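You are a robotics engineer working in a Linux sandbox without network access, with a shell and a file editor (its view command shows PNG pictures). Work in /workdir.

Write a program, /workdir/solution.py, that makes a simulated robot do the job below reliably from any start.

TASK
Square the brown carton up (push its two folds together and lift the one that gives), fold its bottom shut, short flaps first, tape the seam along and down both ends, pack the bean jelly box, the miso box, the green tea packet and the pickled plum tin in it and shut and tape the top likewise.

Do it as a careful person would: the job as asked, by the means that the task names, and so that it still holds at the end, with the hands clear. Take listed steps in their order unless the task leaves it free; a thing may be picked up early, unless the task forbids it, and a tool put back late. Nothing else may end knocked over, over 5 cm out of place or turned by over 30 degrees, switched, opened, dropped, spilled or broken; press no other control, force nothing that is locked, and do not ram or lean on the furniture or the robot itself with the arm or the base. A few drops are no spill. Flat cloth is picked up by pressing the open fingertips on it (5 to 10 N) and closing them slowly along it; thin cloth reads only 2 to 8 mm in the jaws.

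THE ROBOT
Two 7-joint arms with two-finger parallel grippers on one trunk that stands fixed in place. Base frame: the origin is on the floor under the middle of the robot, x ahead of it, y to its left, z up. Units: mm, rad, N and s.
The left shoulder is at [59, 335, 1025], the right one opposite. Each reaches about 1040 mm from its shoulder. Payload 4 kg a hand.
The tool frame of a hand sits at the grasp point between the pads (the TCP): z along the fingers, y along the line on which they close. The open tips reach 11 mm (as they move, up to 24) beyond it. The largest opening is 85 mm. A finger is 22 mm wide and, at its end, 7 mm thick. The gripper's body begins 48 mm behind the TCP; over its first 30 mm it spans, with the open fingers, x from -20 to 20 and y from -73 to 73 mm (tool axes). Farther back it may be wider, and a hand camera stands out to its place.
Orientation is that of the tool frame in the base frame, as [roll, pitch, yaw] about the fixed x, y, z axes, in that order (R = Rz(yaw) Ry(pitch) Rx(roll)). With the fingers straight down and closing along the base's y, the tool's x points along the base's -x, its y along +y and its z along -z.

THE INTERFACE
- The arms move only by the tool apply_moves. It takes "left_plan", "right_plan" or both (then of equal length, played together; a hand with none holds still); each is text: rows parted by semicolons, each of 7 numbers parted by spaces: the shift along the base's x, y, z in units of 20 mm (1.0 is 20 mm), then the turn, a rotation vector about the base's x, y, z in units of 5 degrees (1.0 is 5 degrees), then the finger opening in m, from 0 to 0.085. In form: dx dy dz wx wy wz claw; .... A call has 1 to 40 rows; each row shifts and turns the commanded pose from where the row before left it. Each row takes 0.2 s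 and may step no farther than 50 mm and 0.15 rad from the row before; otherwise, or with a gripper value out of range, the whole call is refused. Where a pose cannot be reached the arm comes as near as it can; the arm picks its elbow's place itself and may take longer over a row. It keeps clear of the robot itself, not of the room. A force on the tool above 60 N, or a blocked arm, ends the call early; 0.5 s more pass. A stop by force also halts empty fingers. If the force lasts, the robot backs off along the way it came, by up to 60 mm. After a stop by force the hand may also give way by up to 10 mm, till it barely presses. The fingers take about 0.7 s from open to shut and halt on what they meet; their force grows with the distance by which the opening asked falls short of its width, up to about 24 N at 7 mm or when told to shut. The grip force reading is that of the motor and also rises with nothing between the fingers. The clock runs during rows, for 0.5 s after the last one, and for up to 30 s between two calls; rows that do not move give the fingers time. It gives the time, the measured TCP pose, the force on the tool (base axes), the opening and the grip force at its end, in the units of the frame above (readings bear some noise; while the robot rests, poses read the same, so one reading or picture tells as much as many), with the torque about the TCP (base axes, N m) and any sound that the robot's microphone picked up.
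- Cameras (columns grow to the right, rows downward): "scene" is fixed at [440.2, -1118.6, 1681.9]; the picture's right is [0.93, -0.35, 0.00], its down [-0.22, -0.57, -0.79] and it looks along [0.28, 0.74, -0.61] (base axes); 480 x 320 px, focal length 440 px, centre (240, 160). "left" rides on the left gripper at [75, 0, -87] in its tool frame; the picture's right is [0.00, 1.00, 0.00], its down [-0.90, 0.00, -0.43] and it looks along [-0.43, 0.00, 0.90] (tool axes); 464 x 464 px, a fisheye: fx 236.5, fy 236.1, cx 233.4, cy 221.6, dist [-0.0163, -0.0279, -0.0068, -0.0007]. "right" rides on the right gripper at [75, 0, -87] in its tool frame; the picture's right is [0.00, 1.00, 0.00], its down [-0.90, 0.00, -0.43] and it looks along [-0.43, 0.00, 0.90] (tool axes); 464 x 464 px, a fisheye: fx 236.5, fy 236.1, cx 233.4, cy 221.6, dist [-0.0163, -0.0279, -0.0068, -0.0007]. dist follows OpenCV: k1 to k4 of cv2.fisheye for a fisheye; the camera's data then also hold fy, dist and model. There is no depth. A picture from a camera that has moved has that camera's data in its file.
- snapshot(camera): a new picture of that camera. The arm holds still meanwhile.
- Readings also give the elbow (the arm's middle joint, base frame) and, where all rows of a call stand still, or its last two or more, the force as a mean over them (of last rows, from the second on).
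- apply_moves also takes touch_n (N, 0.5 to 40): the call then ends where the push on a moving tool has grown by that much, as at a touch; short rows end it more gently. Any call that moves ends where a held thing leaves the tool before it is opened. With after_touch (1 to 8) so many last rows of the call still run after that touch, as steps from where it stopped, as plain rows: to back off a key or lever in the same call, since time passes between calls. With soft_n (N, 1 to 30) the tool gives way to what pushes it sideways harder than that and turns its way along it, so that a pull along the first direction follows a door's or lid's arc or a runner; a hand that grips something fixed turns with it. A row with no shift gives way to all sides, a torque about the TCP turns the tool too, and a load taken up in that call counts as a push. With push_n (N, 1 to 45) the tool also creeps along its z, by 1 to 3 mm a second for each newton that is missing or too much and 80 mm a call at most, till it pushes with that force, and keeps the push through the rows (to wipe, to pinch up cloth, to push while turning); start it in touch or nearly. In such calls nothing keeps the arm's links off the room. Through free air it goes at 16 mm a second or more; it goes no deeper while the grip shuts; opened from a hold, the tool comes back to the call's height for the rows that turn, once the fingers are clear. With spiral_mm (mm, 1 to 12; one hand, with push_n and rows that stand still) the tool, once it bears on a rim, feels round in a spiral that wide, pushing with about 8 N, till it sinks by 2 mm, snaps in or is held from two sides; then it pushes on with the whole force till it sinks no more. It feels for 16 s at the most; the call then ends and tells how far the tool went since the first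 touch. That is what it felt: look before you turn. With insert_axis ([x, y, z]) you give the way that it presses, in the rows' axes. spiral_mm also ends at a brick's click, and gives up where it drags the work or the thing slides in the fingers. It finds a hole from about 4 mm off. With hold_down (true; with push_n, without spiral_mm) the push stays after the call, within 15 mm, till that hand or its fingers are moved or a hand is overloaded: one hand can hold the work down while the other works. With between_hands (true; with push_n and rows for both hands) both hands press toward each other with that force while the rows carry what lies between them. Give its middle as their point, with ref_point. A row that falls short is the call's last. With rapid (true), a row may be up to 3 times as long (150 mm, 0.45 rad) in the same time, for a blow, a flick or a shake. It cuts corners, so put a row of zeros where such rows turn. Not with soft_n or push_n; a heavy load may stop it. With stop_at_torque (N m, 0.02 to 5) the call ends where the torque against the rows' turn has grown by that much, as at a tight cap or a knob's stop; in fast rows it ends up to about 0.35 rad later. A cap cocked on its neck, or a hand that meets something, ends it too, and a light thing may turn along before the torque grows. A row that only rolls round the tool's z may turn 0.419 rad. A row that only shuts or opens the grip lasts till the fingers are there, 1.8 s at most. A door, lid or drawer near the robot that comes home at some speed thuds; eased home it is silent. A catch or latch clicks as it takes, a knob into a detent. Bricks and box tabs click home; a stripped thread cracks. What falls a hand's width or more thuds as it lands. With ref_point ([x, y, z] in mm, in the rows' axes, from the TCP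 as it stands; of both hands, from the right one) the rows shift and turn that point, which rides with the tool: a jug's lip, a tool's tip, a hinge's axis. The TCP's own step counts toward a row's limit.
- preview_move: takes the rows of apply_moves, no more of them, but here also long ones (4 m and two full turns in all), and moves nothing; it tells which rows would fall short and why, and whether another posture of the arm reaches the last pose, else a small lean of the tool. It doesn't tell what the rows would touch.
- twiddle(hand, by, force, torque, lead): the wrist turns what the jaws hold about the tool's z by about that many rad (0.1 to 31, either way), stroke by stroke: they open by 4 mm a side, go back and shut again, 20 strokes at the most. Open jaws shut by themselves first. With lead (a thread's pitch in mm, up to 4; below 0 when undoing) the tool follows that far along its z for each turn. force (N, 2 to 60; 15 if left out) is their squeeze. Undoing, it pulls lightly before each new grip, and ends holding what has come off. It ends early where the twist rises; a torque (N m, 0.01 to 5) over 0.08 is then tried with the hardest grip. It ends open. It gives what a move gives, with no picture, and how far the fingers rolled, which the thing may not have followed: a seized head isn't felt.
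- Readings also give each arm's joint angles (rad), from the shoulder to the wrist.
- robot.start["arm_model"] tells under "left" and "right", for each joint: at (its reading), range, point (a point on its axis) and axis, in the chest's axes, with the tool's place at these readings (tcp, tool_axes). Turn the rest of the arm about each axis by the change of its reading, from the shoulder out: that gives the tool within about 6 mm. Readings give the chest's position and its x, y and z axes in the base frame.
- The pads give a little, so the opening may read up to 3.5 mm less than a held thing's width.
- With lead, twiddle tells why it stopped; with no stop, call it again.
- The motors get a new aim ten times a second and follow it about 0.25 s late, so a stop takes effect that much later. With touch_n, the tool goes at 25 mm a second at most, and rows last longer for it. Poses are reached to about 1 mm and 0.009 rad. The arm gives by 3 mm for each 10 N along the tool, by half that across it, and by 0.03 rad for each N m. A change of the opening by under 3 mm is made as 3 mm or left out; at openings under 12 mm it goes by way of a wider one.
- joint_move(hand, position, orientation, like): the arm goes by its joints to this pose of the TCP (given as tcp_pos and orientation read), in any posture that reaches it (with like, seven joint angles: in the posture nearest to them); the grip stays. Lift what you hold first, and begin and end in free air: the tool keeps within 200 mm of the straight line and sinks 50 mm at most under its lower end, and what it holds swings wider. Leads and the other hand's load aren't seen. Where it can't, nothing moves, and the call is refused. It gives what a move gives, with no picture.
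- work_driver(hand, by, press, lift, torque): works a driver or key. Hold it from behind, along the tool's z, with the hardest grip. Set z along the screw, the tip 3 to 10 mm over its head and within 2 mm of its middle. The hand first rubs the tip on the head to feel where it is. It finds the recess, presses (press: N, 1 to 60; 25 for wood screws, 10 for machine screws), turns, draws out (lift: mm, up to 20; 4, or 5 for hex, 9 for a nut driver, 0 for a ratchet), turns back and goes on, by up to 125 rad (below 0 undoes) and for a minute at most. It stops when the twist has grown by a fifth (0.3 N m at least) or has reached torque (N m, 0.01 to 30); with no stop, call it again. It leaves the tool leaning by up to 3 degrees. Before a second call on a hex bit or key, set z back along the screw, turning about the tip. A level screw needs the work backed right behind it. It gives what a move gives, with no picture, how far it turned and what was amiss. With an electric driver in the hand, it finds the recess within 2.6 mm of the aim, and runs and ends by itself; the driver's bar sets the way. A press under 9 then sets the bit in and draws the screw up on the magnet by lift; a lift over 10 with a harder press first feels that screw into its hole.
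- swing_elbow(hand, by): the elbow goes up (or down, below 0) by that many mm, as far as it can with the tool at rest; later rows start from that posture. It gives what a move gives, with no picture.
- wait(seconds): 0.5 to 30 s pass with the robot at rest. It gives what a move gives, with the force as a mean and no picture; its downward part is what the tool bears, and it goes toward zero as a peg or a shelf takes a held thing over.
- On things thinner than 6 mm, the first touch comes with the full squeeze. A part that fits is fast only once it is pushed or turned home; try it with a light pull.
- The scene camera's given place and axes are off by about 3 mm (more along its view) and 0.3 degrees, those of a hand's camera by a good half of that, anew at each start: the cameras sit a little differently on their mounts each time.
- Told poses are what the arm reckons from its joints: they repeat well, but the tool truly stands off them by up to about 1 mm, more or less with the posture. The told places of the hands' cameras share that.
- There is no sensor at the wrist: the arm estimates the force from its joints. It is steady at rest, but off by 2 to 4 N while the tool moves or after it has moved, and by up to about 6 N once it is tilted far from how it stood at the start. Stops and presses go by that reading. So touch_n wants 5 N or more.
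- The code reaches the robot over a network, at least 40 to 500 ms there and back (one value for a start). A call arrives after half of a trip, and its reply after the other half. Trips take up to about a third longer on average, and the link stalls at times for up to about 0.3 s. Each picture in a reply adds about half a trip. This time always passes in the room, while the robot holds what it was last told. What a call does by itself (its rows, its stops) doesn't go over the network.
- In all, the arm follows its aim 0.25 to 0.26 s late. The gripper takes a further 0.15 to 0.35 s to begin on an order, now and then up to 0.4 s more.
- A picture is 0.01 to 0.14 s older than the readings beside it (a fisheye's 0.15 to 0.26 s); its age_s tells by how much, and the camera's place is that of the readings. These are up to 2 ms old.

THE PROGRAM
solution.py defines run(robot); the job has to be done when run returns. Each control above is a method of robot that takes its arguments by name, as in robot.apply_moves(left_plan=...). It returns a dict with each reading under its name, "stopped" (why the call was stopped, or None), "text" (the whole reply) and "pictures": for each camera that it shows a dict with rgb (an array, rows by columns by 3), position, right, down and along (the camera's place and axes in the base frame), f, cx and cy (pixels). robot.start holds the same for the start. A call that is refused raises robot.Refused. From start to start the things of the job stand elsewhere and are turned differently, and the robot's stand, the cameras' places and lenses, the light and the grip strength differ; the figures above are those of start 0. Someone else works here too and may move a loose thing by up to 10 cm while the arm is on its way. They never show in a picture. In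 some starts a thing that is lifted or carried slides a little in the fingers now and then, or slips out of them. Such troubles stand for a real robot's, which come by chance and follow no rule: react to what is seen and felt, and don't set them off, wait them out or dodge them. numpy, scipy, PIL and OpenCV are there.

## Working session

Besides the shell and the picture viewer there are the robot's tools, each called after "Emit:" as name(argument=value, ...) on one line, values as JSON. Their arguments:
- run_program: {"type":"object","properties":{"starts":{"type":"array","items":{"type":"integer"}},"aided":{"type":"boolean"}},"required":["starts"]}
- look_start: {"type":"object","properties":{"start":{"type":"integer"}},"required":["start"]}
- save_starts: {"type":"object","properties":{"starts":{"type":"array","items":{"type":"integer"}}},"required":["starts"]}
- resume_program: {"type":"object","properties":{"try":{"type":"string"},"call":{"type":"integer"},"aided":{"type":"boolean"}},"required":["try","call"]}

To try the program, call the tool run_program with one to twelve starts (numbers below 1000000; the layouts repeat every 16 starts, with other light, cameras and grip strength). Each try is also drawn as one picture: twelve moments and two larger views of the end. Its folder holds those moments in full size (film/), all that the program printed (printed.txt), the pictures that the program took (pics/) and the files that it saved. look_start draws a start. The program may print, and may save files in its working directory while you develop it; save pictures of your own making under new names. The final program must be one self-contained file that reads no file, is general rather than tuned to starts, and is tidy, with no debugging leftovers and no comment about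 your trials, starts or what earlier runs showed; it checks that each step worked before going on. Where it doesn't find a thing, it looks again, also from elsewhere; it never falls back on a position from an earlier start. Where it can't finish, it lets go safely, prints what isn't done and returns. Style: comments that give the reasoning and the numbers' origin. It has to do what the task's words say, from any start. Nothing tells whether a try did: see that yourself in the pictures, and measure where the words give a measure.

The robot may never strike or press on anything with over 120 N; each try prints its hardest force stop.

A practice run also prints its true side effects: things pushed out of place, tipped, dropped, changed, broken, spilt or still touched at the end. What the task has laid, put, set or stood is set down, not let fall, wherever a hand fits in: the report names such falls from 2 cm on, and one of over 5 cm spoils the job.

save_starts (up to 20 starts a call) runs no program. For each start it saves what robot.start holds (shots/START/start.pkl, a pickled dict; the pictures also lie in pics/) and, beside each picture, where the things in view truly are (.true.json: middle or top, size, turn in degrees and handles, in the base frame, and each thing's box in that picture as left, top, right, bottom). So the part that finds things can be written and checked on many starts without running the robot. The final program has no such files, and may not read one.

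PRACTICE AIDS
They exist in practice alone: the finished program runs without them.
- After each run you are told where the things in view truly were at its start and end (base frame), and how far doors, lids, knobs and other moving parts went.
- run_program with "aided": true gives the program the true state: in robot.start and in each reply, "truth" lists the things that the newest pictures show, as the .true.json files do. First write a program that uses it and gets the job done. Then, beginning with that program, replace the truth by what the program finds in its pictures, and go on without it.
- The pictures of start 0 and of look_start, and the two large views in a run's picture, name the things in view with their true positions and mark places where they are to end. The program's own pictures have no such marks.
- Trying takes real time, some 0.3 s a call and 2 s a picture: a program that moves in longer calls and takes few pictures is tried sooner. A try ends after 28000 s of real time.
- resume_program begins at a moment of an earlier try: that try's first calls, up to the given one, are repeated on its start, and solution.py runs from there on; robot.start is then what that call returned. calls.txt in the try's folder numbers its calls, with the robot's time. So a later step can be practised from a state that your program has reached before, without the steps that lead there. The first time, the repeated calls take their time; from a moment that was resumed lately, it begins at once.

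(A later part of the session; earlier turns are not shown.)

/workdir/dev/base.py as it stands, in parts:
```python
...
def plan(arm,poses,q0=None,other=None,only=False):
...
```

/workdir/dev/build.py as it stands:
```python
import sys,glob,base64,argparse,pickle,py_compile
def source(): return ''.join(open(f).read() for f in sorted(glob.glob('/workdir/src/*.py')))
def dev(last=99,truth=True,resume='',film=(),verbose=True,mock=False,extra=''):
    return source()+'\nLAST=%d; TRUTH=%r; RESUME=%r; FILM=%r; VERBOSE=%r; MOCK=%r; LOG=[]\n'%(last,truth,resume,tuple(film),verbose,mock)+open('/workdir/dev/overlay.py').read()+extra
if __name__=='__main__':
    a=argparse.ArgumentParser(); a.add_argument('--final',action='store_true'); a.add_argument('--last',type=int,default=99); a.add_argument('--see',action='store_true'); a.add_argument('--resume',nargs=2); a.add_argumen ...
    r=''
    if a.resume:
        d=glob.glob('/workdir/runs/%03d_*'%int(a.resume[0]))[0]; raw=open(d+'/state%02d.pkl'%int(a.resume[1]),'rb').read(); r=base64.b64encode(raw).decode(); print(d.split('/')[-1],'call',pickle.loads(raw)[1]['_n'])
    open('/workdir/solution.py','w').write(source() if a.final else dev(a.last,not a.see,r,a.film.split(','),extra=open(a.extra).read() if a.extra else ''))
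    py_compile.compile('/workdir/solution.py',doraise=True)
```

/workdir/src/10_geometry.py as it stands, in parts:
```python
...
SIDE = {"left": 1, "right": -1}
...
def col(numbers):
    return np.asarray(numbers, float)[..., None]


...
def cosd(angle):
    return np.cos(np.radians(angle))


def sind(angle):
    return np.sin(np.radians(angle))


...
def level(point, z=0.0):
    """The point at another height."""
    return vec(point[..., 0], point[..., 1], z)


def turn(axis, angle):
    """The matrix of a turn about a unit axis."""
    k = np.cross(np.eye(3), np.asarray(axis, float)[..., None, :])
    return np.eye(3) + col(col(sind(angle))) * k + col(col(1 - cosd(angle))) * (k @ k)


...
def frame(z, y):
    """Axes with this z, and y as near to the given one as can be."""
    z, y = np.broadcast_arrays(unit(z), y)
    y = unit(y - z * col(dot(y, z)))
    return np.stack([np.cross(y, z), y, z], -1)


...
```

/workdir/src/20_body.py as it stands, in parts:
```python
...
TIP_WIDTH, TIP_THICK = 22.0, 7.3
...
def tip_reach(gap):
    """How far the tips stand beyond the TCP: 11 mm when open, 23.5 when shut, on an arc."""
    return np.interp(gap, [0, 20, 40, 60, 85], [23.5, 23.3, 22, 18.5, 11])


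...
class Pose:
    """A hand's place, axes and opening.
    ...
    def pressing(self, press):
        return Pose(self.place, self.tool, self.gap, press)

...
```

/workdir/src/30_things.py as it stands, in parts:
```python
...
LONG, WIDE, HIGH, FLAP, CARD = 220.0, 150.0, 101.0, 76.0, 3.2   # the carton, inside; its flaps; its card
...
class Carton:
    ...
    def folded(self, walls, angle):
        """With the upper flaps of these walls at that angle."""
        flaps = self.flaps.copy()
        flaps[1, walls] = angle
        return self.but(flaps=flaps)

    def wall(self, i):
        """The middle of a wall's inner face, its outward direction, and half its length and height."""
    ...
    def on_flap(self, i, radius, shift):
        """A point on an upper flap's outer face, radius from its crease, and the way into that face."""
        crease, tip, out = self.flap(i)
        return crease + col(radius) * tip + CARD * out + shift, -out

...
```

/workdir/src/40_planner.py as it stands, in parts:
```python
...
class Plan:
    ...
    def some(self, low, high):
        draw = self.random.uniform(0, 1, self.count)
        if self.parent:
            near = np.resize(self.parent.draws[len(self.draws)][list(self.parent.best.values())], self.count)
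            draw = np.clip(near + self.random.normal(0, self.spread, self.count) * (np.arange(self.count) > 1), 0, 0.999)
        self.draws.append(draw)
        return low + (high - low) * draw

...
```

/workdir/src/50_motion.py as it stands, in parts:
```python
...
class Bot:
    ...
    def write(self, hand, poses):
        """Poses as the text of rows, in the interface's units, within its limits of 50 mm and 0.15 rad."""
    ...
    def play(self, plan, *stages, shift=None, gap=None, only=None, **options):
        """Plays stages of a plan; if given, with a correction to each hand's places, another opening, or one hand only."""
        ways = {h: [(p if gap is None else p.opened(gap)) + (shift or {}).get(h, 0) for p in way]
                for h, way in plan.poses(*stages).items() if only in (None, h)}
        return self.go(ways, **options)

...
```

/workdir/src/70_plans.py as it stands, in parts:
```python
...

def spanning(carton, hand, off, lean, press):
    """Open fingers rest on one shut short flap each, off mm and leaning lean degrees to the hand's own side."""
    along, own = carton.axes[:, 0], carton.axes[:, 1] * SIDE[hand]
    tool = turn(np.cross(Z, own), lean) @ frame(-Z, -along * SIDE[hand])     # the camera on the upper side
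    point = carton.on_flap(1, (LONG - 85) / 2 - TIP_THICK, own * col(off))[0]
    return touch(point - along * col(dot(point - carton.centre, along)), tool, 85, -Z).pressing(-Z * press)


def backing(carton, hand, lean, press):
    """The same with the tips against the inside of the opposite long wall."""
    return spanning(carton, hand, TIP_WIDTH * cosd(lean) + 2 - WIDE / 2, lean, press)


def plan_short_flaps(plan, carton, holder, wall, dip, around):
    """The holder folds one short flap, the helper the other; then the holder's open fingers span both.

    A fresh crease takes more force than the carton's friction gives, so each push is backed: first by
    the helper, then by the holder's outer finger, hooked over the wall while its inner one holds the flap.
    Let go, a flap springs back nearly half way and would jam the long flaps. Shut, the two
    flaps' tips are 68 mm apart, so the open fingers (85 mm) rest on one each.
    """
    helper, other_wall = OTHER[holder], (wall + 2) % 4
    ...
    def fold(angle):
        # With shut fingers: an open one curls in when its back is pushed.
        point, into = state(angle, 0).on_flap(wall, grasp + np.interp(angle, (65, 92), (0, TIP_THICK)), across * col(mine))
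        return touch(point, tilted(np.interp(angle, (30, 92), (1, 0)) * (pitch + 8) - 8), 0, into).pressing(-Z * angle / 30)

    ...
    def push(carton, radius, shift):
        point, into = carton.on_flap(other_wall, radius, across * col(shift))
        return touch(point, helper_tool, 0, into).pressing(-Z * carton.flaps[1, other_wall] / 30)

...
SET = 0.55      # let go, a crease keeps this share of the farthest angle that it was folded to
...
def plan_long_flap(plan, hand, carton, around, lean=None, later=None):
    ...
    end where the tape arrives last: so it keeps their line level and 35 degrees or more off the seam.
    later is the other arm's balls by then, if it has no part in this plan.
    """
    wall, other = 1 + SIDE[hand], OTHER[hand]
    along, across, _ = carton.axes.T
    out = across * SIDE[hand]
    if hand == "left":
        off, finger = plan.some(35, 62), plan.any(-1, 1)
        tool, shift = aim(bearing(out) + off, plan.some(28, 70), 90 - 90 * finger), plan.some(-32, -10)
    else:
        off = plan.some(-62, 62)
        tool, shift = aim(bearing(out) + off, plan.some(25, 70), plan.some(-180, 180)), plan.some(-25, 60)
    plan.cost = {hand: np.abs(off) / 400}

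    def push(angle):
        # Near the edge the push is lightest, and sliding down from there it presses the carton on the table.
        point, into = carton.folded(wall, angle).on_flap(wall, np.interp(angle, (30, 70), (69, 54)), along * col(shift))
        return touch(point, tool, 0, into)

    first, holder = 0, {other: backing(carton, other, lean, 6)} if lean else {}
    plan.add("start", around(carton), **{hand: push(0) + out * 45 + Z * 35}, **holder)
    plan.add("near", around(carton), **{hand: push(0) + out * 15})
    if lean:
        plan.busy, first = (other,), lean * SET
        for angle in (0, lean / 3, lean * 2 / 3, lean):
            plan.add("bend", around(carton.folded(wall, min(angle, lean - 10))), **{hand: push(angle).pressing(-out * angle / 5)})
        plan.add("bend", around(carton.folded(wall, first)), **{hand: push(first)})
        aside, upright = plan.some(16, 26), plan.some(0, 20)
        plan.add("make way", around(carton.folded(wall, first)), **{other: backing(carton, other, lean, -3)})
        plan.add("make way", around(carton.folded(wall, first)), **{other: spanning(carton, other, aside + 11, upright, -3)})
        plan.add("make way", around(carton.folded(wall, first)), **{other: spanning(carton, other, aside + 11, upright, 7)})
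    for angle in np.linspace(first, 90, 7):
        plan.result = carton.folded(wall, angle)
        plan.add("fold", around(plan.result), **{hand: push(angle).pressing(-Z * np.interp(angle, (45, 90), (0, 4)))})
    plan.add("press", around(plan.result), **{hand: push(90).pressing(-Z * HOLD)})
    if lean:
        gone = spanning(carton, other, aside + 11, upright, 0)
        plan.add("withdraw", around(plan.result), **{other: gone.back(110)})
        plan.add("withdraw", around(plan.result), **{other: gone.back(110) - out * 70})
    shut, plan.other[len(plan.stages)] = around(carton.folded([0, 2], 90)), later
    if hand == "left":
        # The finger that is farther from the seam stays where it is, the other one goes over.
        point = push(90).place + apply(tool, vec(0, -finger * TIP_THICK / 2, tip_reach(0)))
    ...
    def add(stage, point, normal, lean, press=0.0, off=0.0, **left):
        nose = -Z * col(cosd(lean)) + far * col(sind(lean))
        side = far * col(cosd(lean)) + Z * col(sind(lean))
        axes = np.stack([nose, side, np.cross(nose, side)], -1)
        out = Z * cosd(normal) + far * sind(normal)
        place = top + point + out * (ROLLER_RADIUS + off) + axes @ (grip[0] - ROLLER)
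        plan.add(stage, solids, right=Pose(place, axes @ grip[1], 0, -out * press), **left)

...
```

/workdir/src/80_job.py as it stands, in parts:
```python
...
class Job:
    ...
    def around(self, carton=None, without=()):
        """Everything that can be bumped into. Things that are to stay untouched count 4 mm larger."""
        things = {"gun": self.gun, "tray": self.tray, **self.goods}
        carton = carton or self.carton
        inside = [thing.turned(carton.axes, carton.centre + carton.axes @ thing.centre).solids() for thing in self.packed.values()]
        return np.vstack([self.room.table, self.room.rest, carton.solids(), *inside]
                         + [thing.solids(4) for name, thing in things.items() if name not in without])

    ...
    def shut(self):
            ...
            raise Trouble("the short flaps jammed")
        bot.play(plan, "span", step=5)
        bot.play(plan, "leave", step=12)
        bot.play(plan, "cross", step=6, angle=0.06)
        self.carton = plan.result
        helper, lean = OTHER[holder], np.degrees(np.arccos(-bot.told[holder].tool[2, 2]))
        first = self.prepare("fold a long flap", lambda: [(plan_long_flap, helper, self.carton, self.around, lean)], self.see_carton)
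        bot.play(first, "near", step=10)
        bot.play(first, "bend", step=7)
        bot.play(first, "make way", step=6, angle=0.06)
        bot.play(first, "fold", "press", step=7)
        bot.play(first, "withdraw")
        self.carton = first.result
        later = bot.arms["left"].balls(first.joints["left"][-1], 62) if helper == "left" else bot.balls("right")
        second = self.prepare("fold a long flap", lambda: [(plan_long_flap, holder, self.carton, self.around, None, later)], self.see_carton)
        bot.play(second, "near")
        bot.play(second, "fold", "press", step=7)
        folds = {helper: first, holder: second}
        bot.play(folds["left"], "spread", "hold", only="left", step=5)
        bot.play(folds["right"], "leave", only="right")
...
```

```bash
cd /workdir && cat dev/overlay.py; cat dev/logs.sh dev/shots.py
```

```text
# ================= DEV OVERLAY =================
import pickle, time, json, base64, traceback
np.set_printoptions(precision=1, suppress=True, linewidth=220)
_log=open('log.txt','w') if not globals().get('MOCK') else None
def log(*a):
    s=' '.join(str(x) for x in a)
    if _log: _log.write(s+'\n'); _log.flush()
    else: LOG.append(s)
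A=lambda *a:np.array(a,float)
_call=Bot.call
def call(self,control,**kw):
    q0=np.round(self.joints(kw['hand']),2).tolist() if 'hand' in kw else 0
    try: _call(self,control,**kw)
    except Exception as e: self.n+=1; log('   REFUSED',control,str(e)[:60],kw.get('hand'),q0,np.round(kw.get('like',0),2).tolist()); raise
    self.n=getattr(self,'n',0)+1
    for t_ in self.last.get('truth',[]) if control=='snapshot' else []: self.T[t_['name']]=t_
    known=('clock','left_','right_','chest','left joints','right joints','stops so far')
    ex=' | '.join(l.split('; the commanded')[0] for l in self.last['text'].split('\n') if l and not l.startswith(known))
    if control=='joint_move':
        e=np.abs(self.joints(kw['hand'])-kw['like']).max()
        if e>.35 or self.last['stopped']: log('   jm',kw['hand'],'off by %.2f'%e,q0,np.round(kw['like'],2).tolist(),np.round(self.joints(kw['hand']),2).tolist(),ex[:150])
    elif control=='apply_moves': self.ex=getattr(self,'ex','')+ex
Bot.call=call
_go=Bot.go
def go(self,ways,*a,**kw):
    self.ex=''
    try: return _go(self,ways,*a,**kw)
    finally:
        if VERBOSE and (getattr(self,'tag','') not in('','near','leave') or self.ex or max(norm(self.place(h)-ways[h][-1].place) for h in ways)>3): log('  %3d %5.0f %-9s'%(self.n,self.last['clock'],getattr(self,'tag','')[:9]),' '.join('%s e%s F%s g%.0f%s'%(h[0].upper(),np.round(self.place(h)-ways[h][-1].place).astype(int),np.round(self.force(h)).astype(int),self.gap(h),self.qd.get(h,'')) for h in ways),self.ex[:130])
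        self.tag=''; self.qd={}
Bot.go=go; Bot.qd={}
_play=Bot.play
def play(self,plan,*st,**kw):
    self.tag='+'.join(st); r=_play(self,plan,*st,**kw)
    k=max(i for i,s in enumerate(plan.stages) if s in st)
    for h in [kw['only']] if kw.get('only') else plan.ways:
        d=np.abs(self.joints(h)-plan.joints[h][k]).max()
        if d>.25: log('      joints of',h,'off plan by %.2f'%d,np.round(self.joints(h),2).tolist(),np.round(plan.joints[h][k],2).tolist())
    if set(st)&set(FILM): self.job.film(st)
    return r
Bot.play=play
def explain(p,bot):
    out=[]; name=lambda k:next(s for s in p.stages[k:] if s)+str(k)
    if not p.best:
        for h,way in p.ways.items():
            arm=bot.arms[h]; sc=np.minimum(1,np.min([arm.stretch(q.place+q.press,q.tool) for q in way],0)); t=[h,'reach',int((sc>.05).sum())]
            for k in range(len(way)):
                al=np.flatnonzero(sc>.05)
                if not len(al): break
                c,r,w=p.placed(arm,h,k,al); v=(distance(c,p.solids[k])-r)/w; sc[al]=np.minimum(sc[al],v.min(1)); n=int((sc>.05).sum())
                if n<.6*len(al):
                    i=v.min(1).argmax(); j=v[i].argmin(); t+=[name(k),n,'b%s s%d'%(arm.hand(way[k].gap)[j,:3].astype(int),np.argmin([distance(c[i,j][None],x[None])[0] for x in p.solids[k]]))]
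            out.append(' '.join(map(str,t)))
        return ' ; '.join(out)
    B={}
    for h,way in p.ways.items():
        arm=bot.arms[h]; i=p.best[h]; B[h]=[]
        for k,q in enumerate(way):
            c,sz=arm.body(p.joints[h][k][None],q.gap); c=c[0]; B[h].append((c,sz)); v=(distance(c,p.solids[k])-sz[:,0])/sz[:,1]; j=v.argmin()
            bn=lambda j:'link%d'%j if j<len(LINKS) else str(arm.hand(q.gap)[j-len(LINKS),:3].astype(int))
            out+=[(v[j],'%s %s %s s%d'%(h[0],name(k),bn(j),np.argmin([distance(c[j][None],x[None])[0] for x in p.solids[k]]))),(arm.stretch((q.place+q.press)[i],q.tool[i]),h[0]+' reach '+name(k)),(arm.ease(p.joints[h][k][None])[0],h[0]+' ease '+name(k)+str(np.round(p.joints[h][k],1)))]
            still=([bot.balls(OTHER[h])]+[b for f,b in p.other.items() if f<=k])[-1]
            if len(p.ways)==1 and still is not None:
                v=(distance_to_balls(c,still)-8-sz[:,0])/sz[:,1]; out.append((v.min(),'%s still %s %s'%(h[0],name(k),bn(v.argmin()))))
    if len(B)==2:
        for k,((c,s_),(d,t)) in enumerate(zip(B['left'],B['right'])):
            v=(cdist(c,d)-s_[:,:1]-t[:,0]-8)/np.maximum(s_[:,1:],t[:,1]); i,j=np.unravel_index(v.argmin(),v.shape); out.append((v.min(),'apart %s %s-%s'%(name(k),'link%d'%i if i<8 else bot.arms['left'].hand(p.ways['left'][k].gap)[i-8,:3].astype(int),'link%d'%j if j<8 else bot.arms['right'].hand(p.ways['right'][k].gap)[j-8,:3].astype(int))))
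    seen=set(); r=[]
    for v,t in sorted(out):
        key=t[:5] if t.split()[1] in('reach','ease','still') or t.startswith('apart') else t[0]
        if key not in seen and len(r)<3 and v<1: seen.add(key); r.append('%.2f %s'%(v,t))
    return ' ; '.join(r)
_choose=Plan.choose
def choose(self,bot):
    _choose(self,bot); t='%.2f'%self.score if self.best else self.why.replace('no room for the ','room:').replace('out of the ','reach:').replace('no posture for the ','post:').split(' ')[0]
    if self.parent or self.count>1000: bot.tried[-1]+='>'+t; bot.plans[-1]=max(self,bot.plans[-1],key=lambda p:p.merit)
    else: bot.tried.append(t); bot.plans.append(self)
    return self
Plan.choose=choose
_best=best_plan
def best_plan(bot,what,plans,*a):
    bot.tried=[]; bot.plans=[]; t=time.time()
    try: p=_best(bot,what,plans,*a)
    except Trouble:
        log(' PLAN FAIL',what,bot.tried)
        for q in bot.plans[:6]: log('      why:',explain(q,bot))
        raise
    d=lambda h:(lambda z:'%s az%d ln%d'%(h[0],bearing(-z),np.degrees(np.arccos(-z[2]))))(p.ways[h][len(p.stages)//2].tool[p.best[h]][:,2])
    if what!='stand back' or p.score<.7: log(' plan',what,'=%.2f'%p.score,' '.join(bot.tried),'%.0fs'%(time.time()-t),[d(h) for h in p.ways])
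    if p.score<.7: log('      why:',explain(p,bot))
    bot.plan=p; return p
def snap(self,cam):
    b=self.bot; b.call('snapshot',camera=cam); b.cur={t['name']:t for t in b.last.get('truth',[])}
    self.shots.append(dict(n=b.n,cam=cam,step=self.stepname,pic={k:v for k,v in b.last['pictures'][cam].items() if k!='rgb'},jpg=cv2.imencode('.png',b.last['pictures'][cam]['rgb'])[1],truth=b.cur,
        q={h:b.joints(h) for h in HANDS},gap={h:b.gap(h) for h in HANDS},carton=self.carton and dict(self.carton.__dict__),grip=getattr(self,'grip',None)))
    pickle.dump(self.shots[-1],open('shot%03d.pkl'%b.n,'wb')); return b.cur
def flaps_text(T):
    return ' '.join('%s=%g'%(''.join(w[:2] for w in n.split()[2:]),t['now']) for n,t in T.items() if 'now' in t and (n.endswith('left wall') or 'flap' in n and abs(t['now'])>.9))
def film(self,st):
    T=snap(self,'scene'); c=truth_carton(T); o=''
    if c is not None:
        c=renamed(c,self.carton); d=(c.centre-self.carton.centre)@self.carton.axes; o='off %s %s'%(np.round(d).astype(int),np.round(np.degrees(rotvec(self.carton.axes.T@c.axes))).astype(int))
    log('      ##',flaps_text(T),o)
    if c is not None and self.stepname[:4] in('shut','tape') and norm(d)>28: raise Trouble('DEV: carton went astray')
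Job.film=film
def truth_carton(T,old=None):
    from scipy.optimize import least_squares
    P={n[13:]:t for n,t in T.items() if n.startswith('brown carton ') and 'pivot' in t}; names=('front','left','back','right')
    if len(P)<3 or not any('wall' in n for n in P) or not any('flap' in n for n in P): return None
    w=next(n for n in P if 'wall' in n); skew=P[w]['now']; skew=180-skew if w=='back wall' else skew
    flaps=np.array([[P.get('%s %s flap'%(n,m),{}).get('now',np.nan) for n in names] for m in('bottom','top')],float)
    def res(x):
        c=Carton(x[:3],Rotation.from_rotvec(x[3:]).as_matrix(),skew); r=[]
        for n,t in P.items():
            i=names.index(n.split()[0]); mid,out,_,_=c.wall(i)
            if 'wall' in n: r+=[mid+out*CARD/2-t['centre'],(-c.axes[:,2]-t['axis'])*100]
            else:
                e=int('top' in n); r+=[c.flap(i,e)[0]+out*CARD/2-t['pivot'],(np.cross(out,c.axes[:,2])*(2*e-1)-t['axis'])*100]
        return np.concatenate(r)
    up=-unit(A(*P[w]['axis'])); o=np.cross(up,[.3,.5,.81])
    f=min((least_squares(res,np.r_[P[w]['centre'],rotvec(frame(up,turn(up,a)@o))],max_nfev=15) for a in(0,120,240)),key=lambda f:f.cost)
    if np.abs(f.fun).max()>4: log('   truth fit residual',np.abs(f.fun).max())
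    return Carton(f.x[:3],Rotation.from_rotvec(f.x[3:]).as_matrix(),skew,flaps)
def renamed(c,old):
    """the same carton in the naming nearest to old"""
    best=None
    for sa,su in itertools.product((1,-1),repeat=2):
        al,up=c.axes[:,0]*sa,c.axes[:,2]*su; ax=np.column_stack([al,np.cross(up,al),up]); f=c.flaps[::su]
        f=f[:,[0 if sa*su>0 else 2,1 if sa>0 else 3,2 if sa*su>0 else 0,3 if sa>0 else 1]]
        o=Carton(c.centre,ax,c.skew if su>0 else 180-c.skew,f); s=np.trace(ax.T@old.axes)
        if best is None or s>best[0]: best=s,o
    o=best[1]; o.flaps=np.where(np.isnan(o.flaps),old.flaps,o.flaps); return o
def change(a,b): return norm(a.centre-b.centre),np.degrees(norm(rotvec(a.axes@b.axes.T)))
def true_thing(name,t):
    c=A(*t['centre'])
    if 'gun' in name: return Thing(GUN_BLOCKS,c,turn(Z,t['yaw'])@turn(Y,t['tilt']))
    if 'tray' in name: return Thing(block(TRAY),c,turn(Z,t['yaw']))
    return goods(name,c,t['yaw'])
def t_carton(self):
    T={}
    for cam in('left','right','scene'):
        T.update(snap(self,cam)); c=truth_carton(T,self.carton)
        if c is not None and cam!='left': break
    if c is None: log('   carton not seen'); return False
    if self.carton is None: self.carton=c; c.flaps=np.nan_to_num(c.flaps); return True
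    c=renamed(c,self.carton); d=change(c,self.carton)
    if d[0]>2.5 or d[1]>1 or abs(c.skew-self.carton.skew)>1: log('   carton off by',c.centre-self.carton.centre,'%.1f deg'%d[1],flaps_text(T))
    self.carton=c; return d[0]>3 or d[1]>1.5
def t_gun(self):
    t=snap(self,'right').get('red tape gun')
    if not t: return False
    g=true_thing('gun',t); d=change(g,self.gun); self.gun=g; return d[0]>3 or d[1]>2
def t_goods(self,name):
    T={**snap(self,'left'),**snap(self,'right')}
    if name not in T: return False
    g=true_thing(name,T[name]); d=change(g,self.goods[name]); self.goods[name]=g; return d[0]>3 or d[1]>3
def t_grip(self):
    b=self.bot; t=snap(self,'right')['red tape gun']; g=self.grip
    # the gun can only pivot about the closing line and slide: solve from its centre and tilt
    c=(A(*t['centre'])-b.place('right'))@b.tool('right'); c0=-g[0]@g[1]
    log('   grip: gun centre in tool',c,'expected',c0,'yaw/tilt',t['yaw'],t['tilt'],'gap',b.gap('right'))
    a=np.degrees(np.arctan2(c[0],c[2])-np.arctan2(c0[0],c0[2]))
    if abs(a)>3: self.hold_gun((g[0],g[1]@turn(Y,-a))); log('   pivoted by %.1f'%a); return True
    return False
def t_survey(self):
    b=self.bot; st=b.robot.start; r=self.room=find_room([View(p,None) for p in st['pictures'].values()]); log('room',r.corner,r.yaw)
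    solids=np.vstack([r.table+np.r_[0,0,70,np.zeros(12)],r.rest])
    for h,left in(('left',-330),('right',-950)):
        tg=r.corner+r.deep*170+r.leftward*left; home=bearing(b.arms[h].shoulder-tg)
        b.begin(best_plan(b,'look',((plan_look,b,h,tg,solids,85,(300,420),(home-50,home+50),(0,n)) for n in(20,45,65))),solids); snap(self,h)
    snap(self,'scene'); T=b.T
    self.gun=true_thing('gun',T['red tape gun']); self.tray=true_thing('tray',T['green tray']); self.goods={n:true_thing(n,T[n]) for n in GOODS}
    self.carton=truth_carton(T,None); self.carton.flaps=np.nan_to_num(self.carton.flaps)
    json.dump(dict(T=T,room=[r.corner.tolist(),r.yaw]),open('layout.json','w'))
if TRUTH: Job.see_carton,Job.see_gun,Job.see_goods,Job.see_grip,Job.survey=t_carton,t_gun,t_goods,t_grip,t_survey
def state(job):
    def plain(o):
        if isinstance(o,(Carton,Thing,Room,Pose)): return ('@',type(o).__name__,plain(o.__dict__))
        if isinstance(o,dict): return {k:plain(v) for k,v in o.items()}
        return o
    return plain({**{k:v for k,v in job.__dict__.items() if k not in('bot','shots')},'_told':job.bot.told,'_carry':job.bot.carrying,'_n':job.bot.n})
def restore(job,s):
    def back(o):
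        if isinstance(o,tuple) and len(o)==3 and isinstance(o[0],str) and o[0]=='@':
            x=object.__new__(globals()[o[1]]); x.__dict__.update(back(o[2])); return x
        if isinstance(o,dict): return {k:back(v) for k,v in o.items()}
        return o
    s=back(s); b=job.bot; b.told,b.carrying,b.n=s.pop('_told'),s.pop('_carry'),s.pop('_n'); job.__dict__.update(s); job.hold_gun(s.get('grip'))
def run(robot):
    first=0
    if RESUME:
        first,s,start=pickle.loads(base64.b64decode(RESUME)); robot.start.update(start)
    job=Job(robot); b=job.bot; b.n=0; b.job=job; job.shots=[]; b.T={t['name']:t for t in robot.start.get('truth',[])}
    if RESUME: restore(job,s)
    keep={k:robot.start[k] for k in('arm_model','chest position','chest axes')}
    for k,(name,step) in list(enumerate(job.steps()))[first:LAST+1]:
        if not globals().get('MOCK'): pickle.dump((k,state(job),keep),open('state%02d.pkl'%k,'wb'))
        log('== %d %s  call %d  t=%.0f'%(k,name,b.n,b.last['clock'])); job.stepname=name
        try: step()
        except Exception as e:
            log('FAILED',k,name,repr(e)[:200],'' if isinstance(e,Trouble) else traceback.format_exc()[-700:]); return job
        if k==1: log('   spot',job.spot,job.seam)
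    if not globals().get('MOCK'): pickle.dump((k+1,state(job),keep),open('state%02d.pkl'%(k+1),'wb'))
    log('== END call %d t=%.0f'%(b.n,b.last['clock']),b.heard); return job

_route=find_route
def find_route(arm,start,goal,*a):
    r=_route(arm,start,goal,*a)
    if r is None: log('   no route',np.round(start,2).tolist(),np.round(goal,2).tolist())
    return r
#!/bin/bash
# logs of the last run (all starts), from step $1 on
n=$(ls /workdir/runs | tail -1 | cut -c1-3); n=${3:-$n}
for d in /workdir/runs/${n}_*; do echo "#### $d"; awk -v k=${1:-0} '/^== [0-9]/{on=($2>=k)} /^FAILED/{on=1} on' $d/log.txt | cut -c1-${2:-200}; done
import sys,glob,pickle,cv2,numpy as np
# dev/shots.py RUN n1,n2,.. [scale] [crop] [cols]
d=glob.glob('/workdir/runs/%s*'%sys.argv[1])[0]; sc=float(sys.argv[3]) if len(sys.argv)>3 else 1; k=tuple(map(int,sys.argv[4].split(','))) if len(sys.argv)>4 and sys.argv[4]!='-' else None; cols=int(sys.argv[5]) if len(sys.argv)>5 else 3
ims=[]
for n in sys.argv[2].split(','):
    s=pickle.load(open(d+'/shot%03d.pkl'%int(n),'rb')); im=cv2.imdecode(s['jpg'],1)[...,::-1]
    if k and s['cam']=='scene': im=im[k[1]:k[3],k[0]:k[2]]
    z=sc if s['cam']=='scene' or not k else 1
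    im=cv2.resize(im,None,fx=z,fy=z,interpolation=cv2.INTER_CUBIC).copy(); cv2.putText(im,n+s['cam'],(3,14),0,.5,(0,255,255)); ims.append(im)
h=max(i.shape[0] for i in ims); w=max(i.shape[1] for i in ims); ims=[np.pad(i,((0,h-i.shape[0]),(0,w-i.shape[1]),(0,0))) for i in ims]; cols=min(cols,len(ims))
while len(ims)%cols: ims.append(ims[0]*0)
cv2.imwrite('/workdir/tmp/m.png',np.vstack([np.hstack(ims[k:k+cols]) for k in range(0,len(ims),cols)]))
```

```bash
cd /workdir && python3 - <<'E'
import re
s=open('src/70_plans.py').read()
a=s.index('def spanning'); b=s.index('def plan_short_flaps')
s=s[:a]+'''def spanning(carton, hand, off, lean, press):
    """Open fingers rest on one shut short flap each, off mm and leaning lean degrees to the hand's own side."""
    along, own = carton.axes[:, 0], carton.axes[:, 1] * SIDE[hand]
    tool = turn(np.cross(Z, own), lean) @ frame(-Z, -along * SIDE[hand])     # the camera on the upper side
    height = carton.on_flap(1, (LONG - 85) / 2 - TIP_THICK, 0)[0][2] + TIP_WIDTH / 2 * np.abs(sind(lean))
    return Pose(level(carton.centre + own * col(off), height) - tool[..., 2] * tip_reach(85), tool, 85, -Z * press)


def backing(carton, hand, lean, press):
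    """The same with the tips against the inside of the opposite long wall."""
    return spanning(carton, hand, TIP_WIDTH / 2 * cosd(lean) + 2 - WIDE / 2, lean, press)


'''+s[b:]
s=s.replace('''        plan.busy, first = (other,), lean * SET
        for angle in (0, lean / 3, lean * 2 / 3, lean):
            plan.add("bend", around(carton.folded(wall, min(angle, lean - 10))), **{hand: push(angle).pressing(-out * angle / 5)})
        plan.add("bend", around(carton.folded(wall, first)), **{hand: push(first)})
        aside, upright = plan.some(16, 26), plan.some(0, 20)
''','''        plan.busy, first = (other,), lean * SET
        for angle in np.linspace(0, lean - 10, 4):
            plan.add("bend", around(carton.folded(wall, angle)), **{hand: push(angle).pressing(-out * angle * 0.6)})
        plan.add("bend", around(carton.folded(wall, first)), **{hand: push(first)})
        aside, upright = plan.some(16, 26), plan.some(-8, 8)
''')
s=s.replace('aside + 11','aside')
open('src/70_plans.py','w').write(s)
E
python3 dev/mock.py 1,3,10,11 6; tail -n 12 tmp/mock1.txt
```

```text
 1 spot [621. -85. 740.] -39.0  | FAILED 6 shut the bottom Trouble('no way to fold a long flap (too little room)')  (47s)
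      PLAN FAIL fold a long flap ['-0.70>-0.43>-0.48>-0.44']
           why: -0.43 apart fold15 [ -6  10 -16]-[ 87 -12 -91] ; 0.27 r make way11 [-42  15 -93] s12
 3 spot [ 373.8 -565.9  740. ] -33.0  | FAILED 6 shut the bottom Trouble('no way to fold a long flap (too little room)')  (168s)
      PLAN FAIL fold a long flap ['-0.49>-0.44>-0.44>-0.44']
           why: -0.44 apart fold14 [ 7 -3 19]-[ 70 -12 -90] ; 0.35 r fold13 [-42  15 -93] s12
10 spot [592.8 208.  740. ] -42.0 2:square=0.45 3:square=0.45 4:turn=0.56 | FAILED 6 shut the bottom Trouble('no way to fold a long flap (too little room)')  (86s)
      PLAN FAIL fold a long flap ['-0.82']
           why: -0.82 apart fold14 [  87  -12 -107]-[ -7 -25 -27] ; 0.33 l fold13 [-42  15 -93] s18
11 spot [637.7 235.5 740. ] -42.0 2:square=0.42 3:square=0.42 6:fold=0.50 | FAILED 6 shut the bottom Trouble('no way to fold a long flap (too little room)')  (116s)
      PLAN FAIL fold a long flap ['-0.19>-0.17>-0.20>0.17']
           why: 0.17 apart fold15 [  58  -34 -152]-[  7  40 -45] ; 0.34 l fold13 [-42  15 -93] s18 ; 0.45 l reach leave29
 plan square the carton =0.76 0.76 3s ['l az99 ln34', 'r az-107 ln41']
== 3 square the carton  call 0  t=0
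 plan square the carton =0.77 0.76>0.76>0.77 15s ['l az106 ln36', 'r az-106 ln41']
== 4 stand the carton bottom up  call 20  t=79
 plan turn the carton =0.94 0.76>0.94 4s ['r az-127 ln48', 'l az91 ln41']
== 5 put it in place  call 31  t=112
 plan move the carton =1.00 1.00 0s ['r az127 ln4']
== 6 shut the bottom  call 41  t=136
 plan fold the short flaps =1.00 1.00 3s ['r az-128 ln23', 'l az119 ln61']
 PLAN FAIL fold a long flap ['-0.70>-0.43>-0.48>-0.44']
      why: -0.43 apart fold15 [ -6  10 -16]-[ 87 -12 -91] ; 0.27 r make way11 [-42  15 -93] s12
FAILED 6 shut the bottom Trouble('no way to fold a long flap (too little room)') 
```

```bash
cd /workdir && python3 - <<'E'
s=open('src/70_plans.py').read()
a=s.index('    if lean:\n        plan.busy, first'); b=s.index('    plan.add("press", around(plan.result)')
s=s[:a]+'''    def fold(start, end):
        for angle in np.linspace(start, end, int((end - start) / 13) + 2):
            plan.result = carton.folded(wall, angle)
            plan.add("fold", around(plan.result), **{hand: push(angle).pressing(-Z * np.interp(angle, (45, 90), (0, 4)))})

    if lean:
        plan.busy = (other,)
        for angle in np.linspace(0, lean - 10, 4):
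            plan.add("fold", around(carton.folded(wall, angle)), **{hand: push(angle).pressing(-out * angle * 0.6)})
        eased, aside, upright = around(carton.folded(wall, lean * SET)), plan.some(15, 28), plan.some(-12, 4)
        plan.add("fold", eased, **{hand: push(lean * SET)})
        halfway = plan.some(-42, -26), plan.some(24, 38)
        for pose in (backing(carton, other, lean, -3), spanning(carton, other, *halfway, -3), spanning(carton, other, *halfway, 7)):
            plan.add("fold", eased, **{other: pose})
        fold(lean * SET, 52)
        for pose in (spanning(carton, other, *halfway, -3), spanning(carton, other, aside, upright, -3)):
            plan.add("fold", around(plan.result), **{other: pose})
    fold(52 if lean else 0, 90)
'''+s[b:]
s=s.replace('''    first, holder = 0, {other: backing(carton, other, lean, 6)} if lean else {}
''','''    holder = {other: backing(carton, other, lean, 6)} if lean else {}
''')
s=s.replace('plan.some(28, 70), 90 - 90 * finger), plan.some(-32, -10)','plan.some(28, 74), 90 - 90 * finger), plan.some(-42, -10)').replace('plan.some(25, 70), plan.some(-180, 180)), plan.some(-25, 60)','plan.some(25, 74), plan.some(-180, 180)), plan.some(-25, 70)')
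open('src/70_plans.py','w').write(s)
s=open('src/80_job.py').read()
s=s.replace('''        bot.play(first, "bend", step=7)
        bot.play(first, "make way", step=6, angle=0.06)
        bot.play(first, "fold", "press", step=7)
''','''        bot.play(first, "fold", "press", step=7, angle=0.06)
''')
open('src/80_job.py','w').write(s)
E
python3 dev/mock.py 1,3,10,11 6; tail -n 6 tmp/mock1.txt
```

```text
 1 spot [621. -85. 740.] -39.0  | FAILED 6 shut the bottom Trouble('no way to fold a long flap (too little room)')  (52s)
      PLAN FAIL fold a long flap ['-0.14>0.24>0.24>0.25']
           why: 0.25 r fold15 [  0  18 -64] s18 ; 0.25 apart fold18 [ -7  25 -27]-[ 87 -12 -91]
 3 spot [ 373.8 -565.9  740. ] -33.0  | FAILED 6 shut the bottom Trouble('no way to fold a long flap (too little room)')  (152s)
      PLAN FAIL fold a long flap ['0.21>0.23>0.25>0.25']
           why: 0.25 r fold15 [  0  18 -64] s18 ; 0.27 apart fold18 [  7 -25 -27]-[ 87 -12 -91]
10 spot [592.8 208.  740. ] -42.0 2:square=0.45 3:square=0.45 4:turn=0.56 | FAILED 6 shut the bottom Trouble('no way to fold a long flap (too little room)')  (65s)
      PLAN FAIL fold a long flap ['-0.46>0.24>0.24>0.24']
           why: 0.24 l fold10 [ -42   15 -110] s18 ; 0.58 apart fold20 [ 87 -12 -91]-[ -7  25 -27]
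11 spot [637.7 235.5 740. ] -42.0 2:square=0.42 3:square=0.42 6:fold=0.50 | FAILED 6 shut the bottom Trouble('no way to fold a long flap (too little room)')  (118s)
      PLAN FAIL fold a long flap ['0.20>0.24>0.24>0.24']
           why: 0.24 l fold15 [  0  18 -64] s12 ; 0.40 apart fold19 [  58  -34 -152]-[ -7  55 -63]
 plan move the carton =1.00 1.00 1s ['r az127 ln4']
== 6 shut the bottom  call 41  t=136
 plan fold the short flaps =1.00 1.00 5s ['r az-128 ln23', 'l az119 ln61']
 PLAN FAIL fold a long flap ['-0.14>0.24>0.24>0.25']
      why: 0.25 r fold15 [  0  18 -64] s18 ; 0.25 apart fold18 [ -7  25 -27]-[ 87 -12 -91]
FAILED 6 shut the bottom Trouble('no way to fold a long flap (too little room)') 
```

```bash
cd /workdir && python3 - <<'E'
s=open('src/70_plans.py').read()
s=s.replace('''plan.some(15, 28), plan.some(-12, 4)''','''plan.some(15, 28), plan.some(-8, 8)''').replace('plan.some(-42, -26), plan.some(24, 38)','plan.some(-20, 4), plan.some(6, 22)')
s=s.replace('''        fold(lean * SET, 52)
        for pose in (spanning(carton, other, *halfway, -3), spanning(carton, other, aside, upright, -3)):
            plan.add("fold", around(plan.result), **{other: pose})
    fold(52 if lean else 0, 90)
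''','''        fold(lean * SET, 55)
        carton = carton.folded([1, 3], 96)
        for pose in (spanning(carton, other, *halfway, 0), spanning(carton, other, aside, upright, 0)):
            plan.add("fold", around(plan.result), **{other: pose})
    fold(55 if lean else 0, 90)
''')
open('src/70_plans.py','w').write(s)
E
python3 dev/mock.py 1,3,10,11 6; tail -n 6 tmp/mock1.txt
```

```text
 1 spot [621. -85. 740.] -39.0  | == END call 69 t=231  (59s)
 3 spot [ 373.8 -565.9  740. ] -33.0  | == END call 112 t=371  (144s)
10 spot [592.8 208.  740. ] -42.0 2:square=0.45 3:square=0.45 4:turn=0.56 | == END call 59 t=207  (71s)
11 spot [637.7 235.5 740. ] -42.0 2:square=0.42 3:square=0.42 6:fold=0.50 | == END call 62 t=216  (152s)
 plan move the carton =1.00 1.00 1s ['r az127 ln4']
== 6 shut the bottom  call 41  t=136
 plan fold the short flaps =1.00 1.00 4s ['r az-128 ln23', 'l az119 ln61']
 plan fold a long flap =0.73 0.04>0.44>0.63>0.73 19s ['l az86 ln64', 'r az-128 ln4']
 plan fold a long flap =1.00 1.00 1s ['r az-137 ln36']
== END call 69 t=231 
```

```bash
cd /workdir && python3 - <<'E'
s=open('src/70_plans.py').read()
s=s.replace('''    def fold(start, end):''','''    def fold(stage, start, end):''').replace('''plan.add("fold", around(plan.result), **{hand: push(angle)''','''plan.add(stage, around(plan.result), **{hand: push(angle)''')
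s=s.replace('''plan.add("fold", around(carton.folded(wall, angle)), **{hand: push(angle).pressing(-out''','''plan.add("bend", around(carton.folded(wall, angle)), **{hand: push(angle).pressing(-out''')
s=s.replace('plan.add("fold", eased,','plan.add("give way", eased,').replace('fold(lean * SET, 55)','fold("half", lean * SET, 55)').replace('plan.add("fold", around(plan.result), **{other: pose})','plan.add("make way", around(plan.result), **{other: pose})').replace('fold(55 if lean','fold("fold", 55 if lean')
open('src/70_plans.py','w').write(s)
s=open('src/80_job.py').read()
s=s.replace('''bot.play(first, "fold", "press", step=7''','''bot.play(first, "bend", "give way", "half", "make way", "fold", "press", step=7''')
open('src/80_job.py','w').write(s)
s=open('dev/overlay.py').read()
s=s.replace('''def play(self,plan,*st,**kw):
''','''def play(self,plan,*st,**kw):
    if len(st)>1 and set(st[:-1])&set(FILM):
        for s_ in st: r=play(self,plan,s_,**kw)
        return r
''')
open('dev/overlay.py','w').write(s)
E
python3 dev/build.py --last 9 --film cross,bend,half,press,hold,second,raise,back
```

```text
(no output)
```

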